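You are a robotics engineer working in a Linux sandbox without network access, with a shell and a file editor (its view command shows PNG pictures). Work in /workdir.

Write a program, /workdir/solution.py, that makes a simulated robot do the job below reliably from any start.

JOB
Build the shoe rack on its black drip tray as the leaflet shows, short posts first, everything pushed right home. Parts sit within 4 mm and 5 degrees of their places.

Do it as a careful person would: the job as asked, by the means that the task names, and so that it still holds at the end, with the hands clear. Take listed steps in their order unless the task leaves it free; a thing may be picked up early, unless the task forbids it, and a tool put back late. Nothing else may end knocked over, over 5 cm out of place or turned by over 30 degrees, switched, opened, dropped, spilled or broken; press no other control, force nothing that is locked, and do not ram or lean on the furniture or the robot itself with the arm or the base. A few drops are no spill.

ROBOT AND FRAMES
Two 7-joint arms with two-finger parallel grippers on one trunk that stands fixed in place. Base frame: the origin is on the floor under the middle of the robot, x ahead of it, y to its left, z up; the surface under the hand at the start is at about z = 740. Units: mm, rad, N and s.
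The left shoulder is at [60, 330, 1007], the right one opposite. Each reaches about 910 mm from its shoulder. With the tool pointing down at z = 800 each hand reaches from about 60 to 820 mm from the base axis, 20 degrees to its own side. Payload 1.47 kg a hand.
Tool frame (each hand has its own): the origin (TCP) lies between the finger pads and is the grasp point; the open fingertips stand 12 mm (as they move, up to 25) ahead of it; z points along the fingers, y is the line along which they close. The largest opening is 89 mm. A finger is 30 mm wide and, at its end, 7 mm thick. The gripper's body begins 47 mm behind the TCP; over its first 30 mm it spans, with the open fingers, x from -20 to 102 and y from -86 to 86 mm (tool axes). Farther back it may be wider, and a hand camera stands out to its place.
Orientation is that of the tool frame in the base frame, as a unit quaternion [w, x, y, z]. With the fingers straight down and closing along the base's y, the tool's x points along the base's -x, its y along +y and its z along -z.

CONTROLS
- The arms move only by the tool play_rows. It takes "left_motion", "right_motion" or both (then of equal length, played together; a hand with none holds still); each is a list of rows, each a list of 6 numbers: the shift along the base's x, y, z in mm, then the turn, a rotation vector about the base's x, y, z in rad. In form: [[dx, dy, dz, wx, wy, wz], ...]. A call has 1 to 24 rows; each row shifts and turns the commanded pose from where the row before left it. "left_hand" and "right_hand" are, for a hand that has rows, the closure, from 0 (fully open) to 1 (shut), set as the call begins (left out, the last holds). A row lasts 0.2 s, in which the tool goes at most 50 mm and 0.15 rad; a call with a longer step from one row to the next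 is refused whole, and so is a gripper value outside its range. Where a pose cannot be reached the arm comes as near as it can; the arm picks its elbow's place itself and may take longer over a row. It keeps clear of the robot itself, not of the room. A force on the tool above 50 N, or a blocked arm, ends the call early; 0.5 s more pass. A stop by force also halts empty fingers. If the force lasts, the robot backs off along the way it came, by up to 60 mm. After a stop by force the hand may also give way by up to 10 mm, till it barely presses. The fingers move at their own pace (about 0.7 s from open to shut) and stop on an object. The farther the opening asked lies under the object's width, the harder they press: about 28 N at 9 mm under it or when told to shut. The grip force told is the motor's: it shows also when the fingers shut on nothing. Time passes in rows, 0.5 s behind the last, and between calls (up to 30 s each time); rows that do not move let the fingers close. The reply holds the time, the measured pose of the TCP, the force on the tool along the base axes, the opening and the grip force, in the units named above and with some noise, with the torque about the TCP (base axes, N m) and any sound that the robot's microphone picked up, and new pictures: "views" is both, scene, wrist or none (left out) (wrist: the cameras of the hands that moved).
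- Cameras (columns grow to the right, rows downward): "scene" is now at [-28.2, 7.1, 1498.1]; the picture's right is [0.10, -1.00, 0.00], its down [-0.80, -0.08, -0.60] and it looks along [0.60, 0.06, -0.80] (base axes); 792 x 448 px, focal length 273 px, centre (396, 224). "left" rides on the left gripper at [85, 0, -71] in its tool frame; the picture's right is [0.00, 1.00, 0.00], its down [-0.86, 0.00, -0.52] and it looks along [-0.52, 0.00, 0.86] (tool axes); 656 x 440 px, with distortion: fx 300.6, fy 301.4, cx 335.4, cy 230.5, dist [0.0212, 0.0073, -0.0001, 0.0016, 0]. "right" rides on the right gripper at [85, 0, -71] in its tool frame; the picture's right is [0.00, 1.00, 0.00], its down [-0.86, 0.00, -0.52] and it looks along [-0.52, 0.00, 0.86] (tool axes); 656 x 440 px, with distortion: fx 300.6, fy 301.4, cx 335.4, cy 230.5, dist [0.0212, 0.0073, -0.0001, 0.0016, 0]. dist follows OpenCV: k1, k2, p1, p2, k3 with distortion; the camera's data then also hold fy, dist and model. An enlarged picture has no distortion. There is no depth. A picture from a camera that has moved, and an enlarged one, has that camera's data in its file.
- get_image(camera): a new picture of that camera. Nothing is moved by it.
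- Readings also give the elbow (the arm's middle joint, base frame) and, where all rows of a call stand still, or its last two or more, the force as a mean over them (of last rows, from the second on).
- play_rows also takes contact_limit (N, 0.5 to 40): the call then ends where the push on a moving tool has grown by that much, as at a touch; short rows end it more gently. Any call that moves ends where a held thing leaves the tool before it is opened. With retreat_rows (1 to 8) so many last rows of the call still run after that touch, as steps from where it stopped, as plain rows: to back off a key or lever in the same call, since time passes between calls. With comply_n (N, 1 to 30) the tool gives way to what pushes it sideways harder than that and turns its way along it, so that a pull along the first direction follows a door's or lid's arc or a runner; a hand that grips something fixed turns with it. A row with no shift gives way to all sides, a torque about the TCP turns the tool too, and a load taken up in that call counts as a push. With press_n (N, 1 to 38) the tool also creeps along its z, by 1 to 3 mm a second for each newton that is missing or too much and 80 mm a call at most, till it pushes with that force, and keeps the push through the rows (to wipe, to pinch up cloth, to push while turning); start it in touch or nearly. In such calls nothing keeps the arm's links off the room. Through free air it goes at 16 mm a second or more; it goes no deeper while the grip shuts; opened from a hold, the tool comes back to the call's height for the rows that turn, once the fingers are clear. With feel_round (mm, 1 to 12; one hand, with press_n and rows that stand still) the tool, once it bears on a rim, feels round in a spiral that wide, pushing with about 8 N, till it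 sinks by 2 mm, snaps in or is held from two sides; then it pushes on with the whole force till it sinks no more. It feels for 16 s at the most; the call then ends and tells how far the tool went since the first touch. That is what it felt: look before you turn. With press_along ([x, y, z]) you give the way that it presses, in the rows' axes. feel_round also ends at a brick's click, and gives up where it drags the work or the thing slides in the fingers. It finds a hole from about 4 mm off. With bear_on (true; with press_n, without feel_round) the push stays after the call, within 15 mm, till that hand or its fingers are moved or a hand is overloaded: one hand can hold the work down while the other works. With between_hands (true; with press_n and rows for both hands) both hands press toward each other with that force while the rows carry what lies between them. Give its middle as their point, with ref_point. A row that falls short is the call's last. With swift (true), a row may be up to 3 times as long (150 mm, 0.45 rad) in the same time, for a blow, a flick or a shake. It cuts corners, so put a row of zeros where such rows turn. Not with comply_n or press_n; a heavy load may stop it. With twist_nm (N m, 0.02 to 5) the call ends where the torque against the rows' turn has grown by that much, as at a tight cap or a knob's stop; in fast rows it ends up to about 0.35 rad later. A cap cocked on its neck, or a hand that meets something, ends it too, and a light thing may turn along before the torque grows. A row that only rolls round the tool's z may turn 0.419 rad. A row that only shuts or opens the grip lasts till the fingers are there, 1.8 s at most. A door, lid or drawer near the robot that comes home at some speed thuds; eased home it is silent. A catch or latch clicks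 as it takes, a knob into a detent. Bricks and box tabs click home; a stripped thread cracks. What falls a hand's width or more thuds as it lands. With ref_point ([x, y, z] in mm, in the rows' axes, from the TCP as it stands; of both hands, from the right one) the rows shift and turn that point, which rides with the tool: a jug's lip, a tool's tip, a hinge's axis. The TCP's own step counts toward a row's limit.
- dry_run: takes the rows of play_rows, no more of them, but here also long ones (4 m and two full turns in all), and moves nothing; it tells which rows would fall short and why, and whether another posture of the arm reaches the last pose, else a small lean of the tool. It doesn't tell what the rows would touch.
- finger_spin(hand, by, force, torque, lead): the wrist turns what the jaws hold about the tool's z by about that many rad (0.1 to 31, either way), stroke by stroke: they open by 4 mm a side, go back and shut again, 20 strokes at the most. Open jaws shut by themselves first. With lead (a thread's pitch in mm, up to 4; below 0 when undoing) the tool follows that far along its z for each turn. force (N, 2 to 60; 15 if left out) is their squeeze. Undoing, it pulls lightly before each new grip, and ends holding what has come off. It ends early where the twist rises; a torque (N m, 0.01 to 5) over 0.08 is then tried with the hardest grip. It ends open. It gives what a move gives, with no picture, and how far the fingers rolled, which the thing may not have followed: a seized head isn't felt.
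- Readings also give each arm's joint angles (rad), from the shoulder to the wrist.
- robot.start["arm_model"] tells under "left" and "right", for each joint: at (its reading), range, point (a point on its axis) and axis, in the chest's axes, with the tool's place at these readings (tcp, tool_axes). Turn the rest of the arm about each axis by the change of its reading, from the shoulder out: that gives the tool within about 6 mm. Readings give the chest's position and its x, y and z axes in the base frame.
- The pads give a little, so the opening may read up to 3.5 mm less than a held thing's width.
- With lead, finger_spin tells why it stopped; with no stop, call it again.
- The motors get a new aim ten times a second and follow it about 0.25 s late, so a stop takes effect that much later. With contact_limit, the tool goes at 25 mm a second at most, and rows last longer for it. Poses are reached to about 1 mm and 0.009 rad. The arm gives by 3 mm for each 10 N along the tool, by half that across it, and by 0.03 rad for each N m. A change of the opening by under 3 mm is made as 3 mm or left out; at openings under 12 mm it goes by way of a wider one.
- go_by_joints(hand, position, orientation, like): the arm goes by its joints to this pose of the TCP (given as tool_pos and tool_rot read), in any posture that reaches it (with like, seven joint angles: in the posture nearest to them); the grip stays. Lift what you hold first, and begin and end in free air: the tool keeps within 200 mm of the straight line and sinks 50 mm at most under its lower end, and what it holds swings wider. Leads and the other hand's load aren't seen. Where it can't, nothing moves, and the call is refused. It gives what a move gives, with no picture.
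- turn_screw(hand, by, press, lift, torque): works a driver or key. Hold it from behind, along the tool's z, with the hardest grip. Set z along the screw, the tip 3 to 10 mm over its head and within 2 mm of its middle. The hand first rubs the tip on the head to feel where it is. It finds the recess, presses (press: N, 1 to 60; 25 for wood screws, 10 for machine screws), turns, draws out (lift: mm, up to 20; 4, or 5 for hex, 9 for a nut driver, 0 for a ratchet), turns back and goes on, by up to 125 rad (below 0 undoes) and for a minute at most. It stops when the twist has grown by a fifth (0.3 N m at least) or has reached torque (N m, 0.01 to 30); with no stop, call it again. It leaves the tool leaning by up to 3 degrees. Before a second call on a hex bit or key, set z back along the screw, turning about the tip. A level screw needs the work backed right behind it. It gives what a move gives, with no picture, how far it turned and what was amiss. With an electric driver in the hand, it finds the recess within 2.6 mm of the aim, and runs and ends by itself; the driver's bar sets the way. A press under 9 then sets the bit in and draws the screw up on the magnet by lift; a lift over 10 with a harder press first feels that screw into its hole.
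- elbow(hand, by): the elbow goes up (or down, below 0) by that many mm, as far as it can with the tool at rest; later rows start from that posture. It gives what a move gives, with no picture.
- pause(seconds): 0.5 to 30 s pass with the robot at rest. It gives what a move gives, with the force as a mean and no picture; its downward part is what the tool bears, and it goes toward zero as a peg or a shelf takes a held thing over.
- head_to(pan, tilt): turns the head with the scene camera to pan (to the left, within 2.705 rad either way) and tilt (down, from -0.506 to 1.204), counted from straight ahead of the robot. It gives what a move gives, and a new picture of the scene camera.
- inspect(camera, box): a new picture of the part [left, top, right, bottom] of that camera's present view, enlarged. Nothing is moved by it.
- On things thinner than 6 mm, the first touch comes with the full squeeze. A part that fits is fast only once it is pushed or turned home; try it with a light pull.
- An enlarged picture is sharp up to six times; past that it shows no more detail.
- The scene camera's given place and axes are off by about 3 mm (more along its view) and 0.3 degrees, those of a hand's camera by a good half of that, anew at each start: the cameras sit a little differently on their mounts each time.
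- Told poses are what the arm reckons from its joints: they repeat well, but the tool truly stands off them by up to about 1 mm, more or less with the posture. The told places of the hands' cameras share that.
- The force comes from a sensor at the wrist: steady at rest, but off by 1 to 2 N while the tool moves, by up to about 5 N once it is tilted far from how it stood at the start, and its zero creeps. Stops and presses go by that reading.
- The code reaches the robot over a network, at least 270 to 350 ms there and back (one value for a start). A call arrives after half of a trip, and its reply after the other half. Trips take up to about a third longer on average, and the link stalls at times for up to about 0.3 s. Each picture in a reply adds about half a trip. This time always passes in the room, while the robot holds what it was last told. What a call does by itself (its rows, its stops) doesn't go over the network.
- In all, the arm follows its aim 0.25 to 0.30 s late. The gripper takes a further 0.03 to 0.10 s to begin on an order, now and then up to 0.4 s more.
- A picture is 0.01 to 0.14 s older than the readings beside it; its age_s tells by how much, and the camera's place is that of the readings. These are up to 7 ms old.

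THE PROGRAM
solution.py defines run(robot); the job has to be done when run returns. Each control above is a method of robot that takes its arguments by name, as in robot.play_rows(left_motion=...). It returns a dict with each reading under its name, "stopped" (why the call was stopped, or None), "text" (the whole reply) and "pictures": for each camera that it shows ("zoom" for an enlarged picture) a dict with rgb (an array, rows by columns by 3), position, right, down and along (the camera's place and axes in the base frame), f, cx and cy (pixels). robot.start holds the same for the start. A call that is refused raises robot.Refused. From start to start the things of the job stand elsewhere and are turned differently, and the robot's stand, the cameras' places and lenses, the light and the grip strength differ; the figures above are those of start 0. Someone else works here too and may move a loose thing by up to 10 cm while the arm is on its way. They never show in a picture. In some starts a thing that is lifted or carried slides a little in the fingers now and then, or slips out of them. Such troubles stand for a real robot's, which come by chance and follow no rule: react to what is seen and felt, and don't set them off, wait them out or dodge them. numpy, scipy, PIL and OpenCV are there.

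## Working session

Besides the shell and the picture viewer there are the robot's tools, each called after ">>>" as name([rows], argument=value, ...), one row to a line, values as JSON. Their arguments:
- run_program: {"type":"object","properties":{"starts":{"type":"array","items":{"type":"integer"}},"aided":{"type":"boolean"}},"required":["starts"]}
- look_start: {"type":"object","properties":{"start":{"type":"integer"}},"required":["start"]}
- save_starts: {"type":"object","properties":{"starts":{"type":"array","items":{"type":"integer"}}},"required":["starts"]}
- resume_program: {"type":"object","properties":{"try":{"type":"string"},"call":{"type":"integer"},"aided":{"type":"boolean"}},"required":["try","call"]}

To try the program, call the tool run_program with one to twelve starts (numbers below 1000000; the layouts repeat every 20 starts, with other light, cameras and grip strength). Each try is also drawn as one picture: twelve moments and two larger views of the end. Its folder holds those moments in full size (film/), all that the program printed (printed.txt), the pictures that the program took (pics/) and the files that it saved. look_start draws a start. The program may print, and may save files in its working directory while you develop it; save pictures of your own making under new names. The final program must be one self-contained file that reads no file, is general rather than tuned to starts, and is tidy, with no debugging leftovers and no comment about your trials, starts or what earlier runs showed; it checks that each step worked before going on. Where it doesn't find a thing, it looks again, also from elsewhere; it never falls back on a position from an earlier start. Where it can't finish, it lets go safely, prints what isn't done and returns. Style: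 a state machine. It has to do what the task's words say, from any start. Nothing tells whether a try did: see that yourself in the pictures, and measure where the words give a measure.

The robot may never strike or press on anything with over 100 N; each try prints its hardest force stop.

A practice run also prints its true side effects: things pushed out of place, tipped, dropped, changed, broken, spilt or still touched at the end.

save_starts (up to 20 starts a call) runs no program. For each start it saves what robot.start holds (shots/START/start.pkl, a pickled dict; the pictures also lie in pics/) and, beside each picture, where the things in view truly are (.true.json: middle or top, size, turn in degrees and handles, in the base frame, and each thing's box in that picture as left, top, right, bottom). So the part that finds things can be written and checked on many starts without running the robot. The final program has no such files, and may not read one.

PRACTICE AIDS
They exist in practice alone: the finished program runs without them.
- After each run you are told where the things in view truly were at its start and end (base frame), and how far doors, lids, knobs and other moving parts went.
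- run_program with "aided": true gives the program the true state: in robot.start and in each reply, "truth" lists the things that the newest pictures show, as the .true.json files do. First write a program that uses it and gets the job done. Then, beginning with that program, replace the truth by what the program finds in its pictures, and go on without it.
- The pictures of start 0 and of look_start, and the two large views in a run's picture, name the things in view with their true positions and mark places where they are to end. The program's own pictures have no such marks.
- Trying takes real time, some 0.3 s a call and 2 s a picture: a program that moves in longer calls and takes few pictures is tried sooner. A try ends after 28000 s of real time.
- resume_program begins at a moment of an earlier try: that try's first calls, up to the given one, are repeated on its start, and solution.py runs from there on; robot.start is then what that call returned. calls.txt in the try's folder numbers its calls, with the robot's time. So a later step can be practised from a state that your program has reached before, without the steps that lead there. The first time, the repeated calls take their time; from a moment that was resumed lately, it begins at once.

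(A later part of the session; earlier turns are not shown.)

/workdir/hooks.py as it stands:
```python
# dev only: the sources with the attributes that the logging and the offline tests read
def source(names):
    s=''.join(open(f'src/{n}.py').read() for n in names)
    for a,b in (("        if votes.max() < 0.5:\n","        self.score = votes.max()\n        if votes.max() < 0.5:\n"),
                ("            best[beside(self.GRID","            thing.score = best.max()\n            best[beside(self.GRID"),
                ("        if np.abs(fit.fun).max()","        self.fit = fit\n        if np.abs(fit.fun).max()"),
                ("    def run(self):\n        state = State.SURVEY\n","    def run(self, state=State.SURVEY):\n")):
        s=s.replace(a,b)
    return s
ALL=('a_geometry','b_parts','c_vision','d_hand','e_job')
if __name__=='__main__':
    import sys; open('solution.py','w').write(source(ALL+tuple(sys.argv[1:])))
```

>>> run_program(starts=[500,502,504,506,509,511,513,518], aided=true)

```text
start 500: the program ran to its end; ended at 440 s after 220 calls; force stops 0; side effects: rack rail is still touched; picture: runs/024_start500/film.png
truly, at the start (base frame, mm): rack drip tray middle [579.0, 95.0, 754.0], turned -92.0 degrees; short post middle [371.0, 180.0, 775.0], turned -91.0 degrees; short post middle [370.0, 135.0, 775.0], turned -91.0 degrees; short post middle [369.0, 91.0, 775.0], turned -91.0 degrees; short post middle [368.0, 46.0, 775.0], turned -91.0 degrees; side rail middle [535.0, 351.0, 762.0], turned -86.0 degrees; side rail middle [624.0, 427.0, 762.0], turned -86.0 degrees; shelf tube middle [570.0, -181.0, 760.0], turned 11.0 degrees; shelf tube middle [579.0, -224.0, 760.0], turned 11.0 degrees; shelf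 tube middle [587.0, -266.0, 760.0], turned 11.0 degrees; long post middle [375.0, 358.0, 815.0], turned -91.0 degrees; long post middle [374.0, 313.0, 815.0], turned -91.0 degrees; long post middle [373.0, 269.0, 815.0], turned -91.0 degrees; long post middle [372.0, 224.0, 815.0], turned -91.0 degrees; side rail middle [494.0, 492.0, 762.0], turned -92.0 degrees; side rail middle [575.0, 609.0, 762.0], turned -128.0 degrees
truly, at the end (base frame, mm): rack drip tray middle [579.0, 95.0, 754.0], turned -92.0 degrees; short post middle [371.0, 180.0, 775.0], turned -91.0 degrees; short post middle [370.0, 135.0, 775.0], turned -91.0 degrees; short post middle [369.0, 91.0, 775.0], turned -91.0 degrees; short post middle [368.0, 46.0, 775.0], turned -91.0 degrees; side rail middle [535.0, 351.0, 762.0], turned -86.0 degrees; side rail middle [624.0, 427.0, 762.0], turned -86.0 degrees; shelf tube middle [570.0, -181.0, 760.0], turned 11.0 degrees; shelf tube middle [579.0, -224.0, 760.0], turned 11.0 degrees; shelf tube middle [587.0, -266.0, 760.0], turned 11.0 degrees; long post middle [375.0, 358.0, 815.0], turned -91.0 degrees; long post middle [374.0, 313.0, 815.0], turned -91.0 degrees; long post middle [373.0, 269.0, 815.0], turned -91.0 degrees; long post middle [372.0, 224.0, 815.0], turned -91.0 degrees; side rail middle [494.0, 492.0, 762.0], turned -92.0 degrees; side rail middle [594.0, 630.0, 793.0], turned -127.0 degrees
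State.STAND_UP the right hand did not get hold of the fallen side rail
roll 42 then ('side rail', [20.1, 25.8, 0.0], -126.0, {'tilt': 0})
Traceback (most recent call last):
  File "solution.py", line 1667, in run
    hand.glide([pose + 30 * RISE]); hand.glide([np.r_[pose[:2], pose[2] + 30, pose[3:5], roll]])
                                    ~~~~~~~~~~^^^^^^^^^^^^^^^^^^^^^^^^^^^^^^^^^^^^^^^^^^^^^^^^^^
  File "solution.py", line 736, in glide
    self.play(self.rows_through(path))
    ~~~~~~~~~^^^^^^^^^^^^^^^^^^^^^^^^^
  File "solution.py", line 717, in play
    raise Trouble(f"the {self.name} arm was stopped: {stopped}")
<run_path>.Trouble: the left arm was stopped: stopped in row 6 (left hand): the arm was blocked; the commanded pose is now the measured one

clock 440.1 calls 220

start 502: the program ran to its end; ended at 681 s after 331 calls; force stops 0; side effects: none; picture: runs/024_start502/film.png
truly, at the start (base frame, mm): rack drip tray middle [485.0, 169.0, 754.0], turned -95.0 degrees; short post middle [294.0, 212.0, 775.0], turned -94.0 degrees; short post middle [291.0, 168.0, 775.0], turned -94.0 degrees; short post middle [288.0, 123.0, 775.0], turned -94.0 degrees; short post middle [284.0, 79.0, 775.0], turned -94.0 degrees; side rail middle [482.0, 395.0, 762.0], turned -90.0 degrees; side rail middle [645.0, 456.0, 762.0], turned -88.0 degrees; shelf tube middle [481.0, -112.0, 760.0], turned -24.0 degrees; shelf tube middle [464.0, -151.0, 760.0], turned -24.0 degrees; shelf tube middle [446.0, -190.0, 760.0], turned -24.0 degrees; long post middle [306.0, 390.0, 815.0], turned -94.0 degrees; long post middle [303.0, 345.0, 815.0], turned -94.0 degrees; long post middle [300.0, 301.0, 815.0], turned -94.0 degrees; long post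 middle [297.0, 256.0, 815.0], turned -94.0 degrees; side rail middle [437.0, 515.0, 762.0], turned 90.0 degrees; side rail middle [506.0, 643.0, 762.0], turned -62.0 degrees
truly, at the end (base frame, mm): rack drip tray middle [485.0, 169.0, 754.0], turned -95.0 degrees; short post middle [294.0, 212.0, 775.0], turned -94.0 degrees; short post middle [291.0, 168.0, 775.0], turned -94.0 degrees; short post middle [288.0, 123.0, 775.0], turned -94.0 degrees; short post middle [284.0, 79.0, 775.0], turned -94.0 degrees; side rail middle [482.0, 395.0, 762.0], turned -90.0 degrees; side rail middle [645.0, 456.0, 762.0], turned -88.0 degrees; shelf tube middle [481.0, -112.0, 760.0], turned -24.0 degrees; shelf tube middle [464.0, -151.0, 760.0], turned -24.0 degrees; shelf tube middle [446.0, -190.0, 760.0], turned -24.0 degrees; long post middle [306.0, 390.0, 815.0], turned -94.0 degrees; long post middle [303.0, 345.0, 815.0], turned -94.0 degrees; long post middle [300.0, 301.0, 815.0], turned -94.0 degrees; long post middle [297.0, 256.0, 815.0], turned -94.0 degrees; side rail middle [437.0, 515.0, 762.0], turned 90.0 degrees; side rail middle [531.0, 596.0, 762.0], turned -63.0 degrees
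State.STAND_UP the right hand did not get hold of the fallen side rail
roll -42 then ('side rail', [16.5, -25.2, 0.0], -63.0, {'tilt': 0})
State.STAND_UP the right hand did not get hold of the fallen side rail
roll -42 then ('side rail', [15.8, -26.3, 0.0], -63.0, {'tilt': 0})
clock 680.6 calls 331

start 504: the program ran to its end; ended at 680 s after 328 calls; force stops 0; side effects: none; picture: runs/024_start504/film.png
truly, at the start (base frame, mm): rack drip tray middle [617.0, 64.0, 754.0], turned -88.0 degrees; short post middle [441.0, 172.0, 775.0], turned -88.0 degrees; short post middle [442.0, 128.0, 775.0], turned -88.0 degrees; short post middle [443.0, 83.0, 775.0], turned -88.0 degrees; short post middle [445.0, 39.0, 775.0], turned -88.0 degrees; side rail middle [608.0, 303.0, 762.0], turned -88.0 degrees; side rail middle [652.0, 369.0, 762.0], turned -88.0 degrees; shelf tube middle [554.0, -215.0, 760.0], turned 7.0 degrees; shelf tube middle [559.0, -257.0, 760.0], turned 7.0 degrees; shelf tube middle [564.0, -300.0, 760.0], turned 7.0 degrees; long post middle [436.0, 350.0, 815.0], turned -88.0 degrees; long post middle [437.0, 306.0, 815.0], turned -88.0 degrees; long post middle [439.0, 261.0, 815.0], turned -88.0 degrees; long post middle [440.0, 217.0, 815.0], turned -88.0 degrees; side rail middle [551.0, 462.0, 762.0], turned -101.0 degrees; side rail middle [682.0, 586.0, 762.0], turned -74.0 degrees
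truly, at the end (base frame, mm): rack drip tray middle [617.0, 64.0, 754.0], turned -88.0 degrees; short post middle [441.0, 172.0, 775.0], turned -88.0 degrees; short post middle [442.0, 128.0, 775.0], turned -88.0 degrees; short post middle [443.0, 83.0, 775.0], turned -88.0 degrees; short post middle [445.0, 39.0, 775.0], turned -88.0 degrees; side rail middle [608.0, 303.0, 762.0], turned -88.0 degrees; side rail middle [652.0, 369.0, 762.0], turned -88.0 degrees; shelf tube middle [554.0, -215.0, 760.0], turned 7.0 degrees; shelf tube middle [559.0, -257.0, 760.0], turned 7.0 degrees; shelf tube middle [564.0, -300.0, 760.0], turned 7.0 degrees; long post middle [436.0, 350.0, 815.0], turned -88.0 degrees; long post middle [437.0, 306.0, 815.0], turned -88.0 degrees; long post middle [439.0, 261.0, 815.0], turned -88.0 degrees; long post middle [440.0, 217.0, 815.0], turned -88.0 degrees; side rail middle [551.0, 462.0, 762.0], turned -101.0 degrees; side rail middle [682.0, 593.0, 762.0], turned -76.0 degrees
State.STAND_UP the right hand did not get hold of the fallen side rail
roll -42 then ('side rail', [8.1, -31.5, 0.0], -75.0, {'tilt': 0})
State.STAND_UP the right hand did not get hold of the fallen side rail
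roll 42 then ('side rail', [-8.1, 27.6, 0.0], -76.0, {'tilt': 0})
clock 679.2 calls 328

start 506: the program ran to its end; ended at 700 s after 333 calls; force stops 0; side effects: none; picture: runs/024_start506/film.png
truly, at the start (base frame, mm): rack drip tray middle [592.0, 162.0, 754.0], turned -90.0 degrees; short post middle [394.0, 292.0, 775.0], turned -84.0 degrees; short post middle [398.0, 248.0, 775.0], turned -84.0 degrees; short post middle [403.0, 204.0, 775.0], turned -84.0 degrees; short post middle [407.0, 160.0, 775.0], turned -84.0 degrees; side rail middle [627.0, 393.0, 762.0], turned -84.0 degrees; side rail middle [599.0, 462.0, 762.0], turned -88.0 degrees; shelf tube middle [498.0, -96.0, 760.0], turned 11.0 degrees; shelf tube middle [506.0, -139.0, 760.0], turned 11.0 degrees; shelf tube middle [514.0, -181.0, 760.0], turned 11.0 degrees; long post middle [376.0, 469.0, 815.0], turned -84.0 degrees; long post middle [380.0, 425.0, 815.0], turned -84.0 degrees; long post middle [385.0, 381.0, 815.0], turned -84.0 degrees; long post middle [389.0, 337.0, 815.0], turned -84.0 degrees; side rail middle [529.0, 548.0, 762.0], turned -83.0 degrees; side rail middle [476.0, 657.0, 762.0], turned -79.0 degrees
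truly, at the end (base frame, mm): rack drip tray middle [592.0, 162.0, 754.0], turned -90.0 degrees; short post middle [394.0, 292.0, 775.0], turned -84.0 degrees; short post middle [398.0, 248.0, 775.0], turned -84.0 degrees; short post middle [403.0, 204.0, 775.0], turned -84.0 degrees; short post middle [407.0, 160.0, 775.0], turned -84.0 degrees; side rail middle [627.0, 393.0, 762.0], turned -84.0 degrees; side rail middle [599.0, 462.0, 762.0], turned -88.0 degrees; shelf tube middle [498.0, -96.0, 760.0], turned 11.0 degrees; shelf tube middle [506.0, -139.0, 760.0], turned 11.0 degrees; shelf tube middle [514.0, -181.0, 760.0], turned 11.0 degrees; long post middle [376.0, 469.0, 815.0], turned -84.0 degrees; long post middle [380.0, 425.0, 815.0], turned -84.0 degrees; long post middle [385.0, 381.0, 815.0], turned -84.0 degrees; long post middle [389.0, 337.0, 815.0], turned -84.0 degrees; side rail middle [529.0, 548.0, 762.0], turned -83.0 degrees; side rail middle [471.0, 682.0, 762.0], turned -81.0 degrees
State.STAND_UP the right hand did not get hold of the fallen side rail
roll 42 then ('side rail', [-7.6, 38.6, 0.0], -81.0, {'tilt': 0})
State.STAND_UP the right hand did not get hold of the fallen side rail
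roll -42 then ('side rail', [5.1, -20.1, 0.0], -81.0, {'tilt': 0})
clock 699.1 calls 333

start 509: the program ran to its end; ended at 676 s after 331 calls; force stops 0; side effects: none; picture: runs/024_start509/film.png
truly, at the start (base frame, mm): rack drip tray middle [645.0, 98.0, 754.0], turned -94.0 degrees; short post middle [422.0, 121.0, 775.0], turned -90.0 degrees; short post middle [422.0, 76.0, 775.0], turned -90.0 degrees; short post middle [422.0, 32.0, 775.0], turned -90.0 degrees; short post middle [422.0, -13.0, 775.0], turned -90.0 degrees; side rail middle [686.0, 338.0, 762.0], turned 81.0 degrees; side rail middle [671.0, 459.0, 762.0], turned 79.0 degrees; shelf tube middle [608.0, -149.0, 760.0], turned 2.0 degrees; shelf tube middle [609.0, -192.0, 760.0], turned 2.0 degrees; shelf tube middle [611.0, -235.0, 760.0], turned 2.0 degrees; long post middle [422.0, 299.0, 815.0], turned -90.0 degrees; long post middle [422.0, 254.0, 815.0], turned -90.0 degrees; long post middle [422.0, 210.0, 815.0], turned -90.0 degrees; long post middle [422.0, 165.0, 815.0], turned -90.0 degrees; side rail middle [654.0, 645.0, 762.0], turned -96.0 degrees; side rail middle [672.0, 565.0, 762.0], turned -88.0 degrees
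truly, at the end (base frame, mm): rack drip tray middle [645.0, 98.0, 754.0], turned -94.0 degrees; short post middle [422.0, 121.0, 775.0], turned -90.0 degrees; short post middle [422.0, 76.0, 775.0], turned -90.0 degrees; short post middle [422.0, 32.0, 775.0], turned -90.0 degrees; short post middle [422.0, -13.0, 775.0], turned -90.0 degrees; side rail middle [686.0, 338.0, 762.0], turned 81.0 degrees; side rail middle [677.0, 485.0, 762.0], turned 78.0 degrees; shelf tube middle [608.0, -149.0, 760.0], turned 2.0 degrees; shelf tube middle [609.0, -192.0, 760.0], turned 2.0 degrees; shelf tube middle [611.0, -235.0, 760.0], turned 2.0 degrees; long post middle [422.0, 299.0, 815.0], turned -90.0 degrees; long post middle [422.0, 254.0, 815.0], turned -90.0 degrees; long post middle [422.0, 210.0, 815.0], turned -90.0 degrees; long post middle [422.0, 165.0, 815.0], turned -90.0 degrees; side rail middle [656.0, 678.0, 762.0], turned -100.0 degrees; side rail middle [668.0, 550.0, 762.0], turned -92.0 degrees
State.STAND_UP the right hand did not get hold of the fallen side rail
roll 42 then ('side rail', [8.0, 33.8, 0.0], 78.0, {'tilt': 0})
State.STAND_UP the right hand did not get hold of the fallen side rail
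roll 42 then ('side rail', [1.3, 31.2, 0.0], -100.0, {'tilt': 0})
clock 675.4 calls 331

start 511: the program ran to its end; ended at 446 s after 216 calls; force stops 0; side effects: none; picture: runs/024_start511/film.png
truly, at the start (base frame, mm): rack drip tray middle [590.0, 40.0, 754.0], turned -88.0 degrees; short post middle [400.0, 95.0, 775.0], turned -85.0 degrees; short post middle [404.0, 50.0, 775.0], turned -85.0 degrees; short post middle [408.0, 6.0, 775.0], turned -85.0 degrees; short post middle [412.0, -38.0, 775.0], turned -85.0 degrees; side rail middle [600.0, 276.0, 762.0], turned -81.0 degrees; side rail middle [591.0, 346.0, 762.0], turned -90.0 degrees; shelf tube middle [580.0, -201.0, 760.0], turned -5.0 degrees; shelf tube middle [577.0, -243.0, 760.0], turned -5.0 degrees; shelf tube middle [573.0, -286.0, 760.0], turned -5.0 degrees; long post middle [384.0, 272.0, 815.0], turned -85.0 degrees; long post middle [388.0, 228.0, 815.0], turned -85.0 degrees; long post middle [392.0, 183.0, 815.0], turned -85.0 degrees; long post middle [396.0, 139.0, 815.0], turned -85.0 degrees; side rail middle [601.0, 449.0, 762.0], turned -82.0 degrees; side rail middle [676.0, 565.0, 762.0], turned -102.0 degrees
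truly, at the end (base frame, mm): rack drip tray middle [590.0, 40.0, 754.0], turned -88.0 degrees; short post middle [400.0, 95.0, 775.0], turned -85.0 degrees; short post middle [404.0, 50.0, 775.0], turned -85.0 degrees; short post middle [408.0, 6.0, 775.0], turned -85.0 degrees; short post middle [412.0, -38.0, 775.0], turned -85.0 degrees; side rail middle [600.0, 276.0, 762.0], turned -81.0 degrees; side rail middle [591.0, 346.0, 762.0], turned -90.0 degrees; shelf tube middle [580.0, -201.0, 760.0], turned -5.0 degrees; shelf tube middle [577.0, -243.0, 760.0], turned -5.0 degrees; shelf tube middle [573.0, -286.0, 760.0], turned -5.0 degrees; long post middle [384.0, 272.0, 815.0], turned -85.0 degrees; long post middle [388.0, 228.0, 815.0], turned -85.0 degrees; long post middle [392.0, 183.0, 815.0], turned -85.0 degrees; long post middle [396.0, 139.0, 815.0], turned -85.0 degrees; side rail middle [601.0, 449.0, 762.0], turned -82.0 degrees; side rail middle [740.0, 575.0, 762.0], turned -102.0 degrees
State.STAND_UP the right hand did not get hold of the fallen side rail
roll 42 then ('side rail', [8.4, 37.7, 0.0], -102.0, {'tilt': 0})
    ~~~~~~~^^
  File "solution.py", line 1567, in g
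    s = f(self)
  File "solution.py", line 1268, in fetch
    seen = self.look(part.marks(), part.stance(move.hold, move.take))
  File "solution.py", line 1137, in look
    seen.append(self.move.hand.sight(mark, work, solids)[1])
                ~~~~~~~~~~~~~~~~~~~~^^^^^^^^^^^^^^^^^^^^
  File "solution.py", line 1506, in sight
    eye, point = _sight(self, mark, work, solids, *a, **k)
                 ~~~~~~^^^^^^^^^^^^^^^^^^^^^^^^^^^^^^^^^^^
  File "solution.py", line 935, in sight
    raise Unseen(f"nothing is to be seen where expected at {np.round(mark.point)}")
<run_path>.Unseen: nothing is to be seen where expected at [784. 592. 784.]

clock 445.0 calls 216

start 513: the program ran to its end; ended at 640 s after 316 calls; force stops 0; side effects: none; picture: runs/024_start513/film.png
truly, at the start (base frame, mm): rack drip tray middle [530.0, 42.0, 754.0], turned -88.0 degrees; short post middle [349.0, 101.0, 775.0], turned -86.0 degrees; short post middle [352.0, 56.0, 775.0], turned -86.0 degrees; short post middle [355.0, 12.0, 775.0], turned -86.0 degrees; short post middle [357.0, -33.0, 775.0], turned -86.0 degrees; side rail middle [535.0, 333.0, 762.0], turned -78.0 degrees; side rail middle [566.0, 433.0, 762.0], turned 92.0 degrees; shelf tube middle [555.0, -215.0, 760.0], turned 12.0 degrees; shelf tube middle [564.0, -257.0, 760.0], turned 12.0 degrees; shelf tube middle [574.0, -299.0, 760.0], turned 12.0 degrees; long post middle [337.0, 278.0, 815.0], turned -86.0 degrees; long post middle [340.0, 234.0, 815.0], turned -86.0 degrees; long post middle [343.0, 189.0, 815.0], turned -86.0 degrees; long post middle [346.0, 145.0, 815.0], turned -86.0 degrees; side rail middle [550.0, 574.0, 762.0], turned 105.0 degrees; side rail middle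 [489.0, 494.0, 762.0], turned -90.0 degrees
truly, at the end (base frame, mm): rack drip tray middle [530.0, 42.0, 754.0], turned -88.0 degrees; short post middle [349.0, 101.0, 775.0], turned -86.0 degrees; short post middle [352.0, 56.0, 775.0], turned -86.0 degrees; short post middle [355.0, 12.0, 775.0], turned -86.0 degrees; short post middle [357.0, -33.0, 775.0], turned -86.0 degrees; side rail middle [524.0, 326.0, 762.0], turned -78.0 degrees; side rail middle [566.0, 433.0, 762.0], turned 92.0 degrees; shelf tube middle [555.0, -215.0, 760.0], turned 12.0 degrees; shelf tube middle [564.0, -257.0, 760.0], turned 12.0 degrees; shelf tube middle [574.0, -299.0, 760.0], turned 12.0 degrees; long post middle [337.0, 278.0, 815.0], turned -86.0 degrees; long post middle [340.0, 234.0, 815.0], turned -86.0 degrees; long post middle [343.0, 189.0, 815.0], turned -86.0 degrees; long post middle [346.0, 145.0, 815.0], turned -86.0 degrees; side rail middle [550.0, 574.0, 762.0], turned 105.0 degrees; side rail middle [489.0, 494.0, 762.0], turned -90.0 degrees
State.FETCH the fingers did not close on the fallen side rail
roll 42 then ('side rail', [-1.6, -49.1, 0.0], -79.0, {'tilt': 0})
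State.STAND_UP the right hand did not get hold of the fallen side rail
roll 42 then ('side rail', [-6.5, 29.7, 0.0], -78.0, {'tilt': 0})
clock 638.8 calls 316

start 518: the program ran to its end; ended at 410 s after 222 calls; force stops 0; side effects: none; picture: runs/024_start518/film.png
truly, at the start (base frame, mm): rack drip tray middle [610.0, 160.0, 754.0], turned -97.0 degrees; short post middle [405.0, 161.0, 775.0], turned -95.0 degrees; short post middle [401.0, 116.0, 775.0], turned -95.0 degrees; short post middle [397.0, 72.0, 775.0], turned -95.0 degrees; short post middle [393.0, 28.0, 775.0], turned -95.0 degrees; side rail middle [584.0, 403.0, 762.0], turned -87.0 degrees; side rail middle [582.0, 459.0, 762.0], turned -90.0 degrees; shelf tube middle [649.0, -119.0, 760.0], turned -3.0 degrees; shelf tube middle [647.0, -162.0, 760.0], turned -3.0 degrees; shelf tube middle [645.0, -205.0, 760.0], turned -3.0 degrees; long post middle [420.0, 338.0, 815.0], turned -95.0 degrees; long post middle [416.0, 294.0, 815.0], turned -95.0 degrees; long post middle [413.0, 249.0, 815.0], turned -95.0 degrees; long post middle [409.0, 205.0, 815.0], turned -95.0 degrees; side rail middle [690.0, 554.0, 762.0], turned -98.0 degrees; side rail middle [601.0, 654.0, 762.0], turned 78.0 degrees
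truly, at the end (base frame, mm): rack drip tray middle [610.0, 160.0, 754.0], turned -97.0 degrees; short post middle [405.0, 161.0, 775.0], turned -95.0 degrees; short post middle [401.0, 116.0, 775.0], turned -95.0 degrees; short post middle [397.0, 72.0, 775.0], turned -95.0 degrees; short post middle [393.0, 28.0, 775.0], turned -95.0 degrees; side rail middle [584.0, 400.0, 762.0], turned -87.0 degrees; side rail middle [581.0, 427.0, 762.0], turned -88.0 degrees; shelf tube middle [649.0, -119.0, 760.0], turned -3.0 degrees; shelf tube middle [647.0, -162.0, 760.0], turned -3.0 degrees; shelf tube middle [645.0, -205.0, 760.0], turned -3.0 degrees; long post middle [420.0, 338.0, 815.0], turned -95.0 degrees; long post middle [416.0, 294.0, 815.0], turned -95.0 degrees; long post middle [413.0, 249.0, 815.0], turned -95.0 degrees; long post middle [409.0, 205.0, 815.0], turned -95.0 degrees; side rail middle [690.0, 554.0, 762.0], turned -98.0 degrees; side rail middle [594.0, 624.0, 762.0], turned 78.0 degrees
no fallen rail planned
no fallen rail planned
clock 409.8 calls 222
```

```bash
cd /workdir && wc -l src/*.py && cat build.sh
```

```text
  111 src/a_geometry.py
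  261 src/b_parts.py
  160 src/c_vision.py
  432 src/d_hand.py
  504 src/e_job.py
    1 src/start0.py
   45 src/x_fall.py
   33 src/x_held.py
   17 src/x_reach.py
  173 src/z_dev.py
 1737 total
#!/bin/bash
if [ -n "$1" ]; then python3 hooks.py "$@"; else cat src/{a_geometry,b_parts,c_vision,d_hand,e_job}.py > solution.py; fi
python3 -c "import solution"; wc -l solution.py
```

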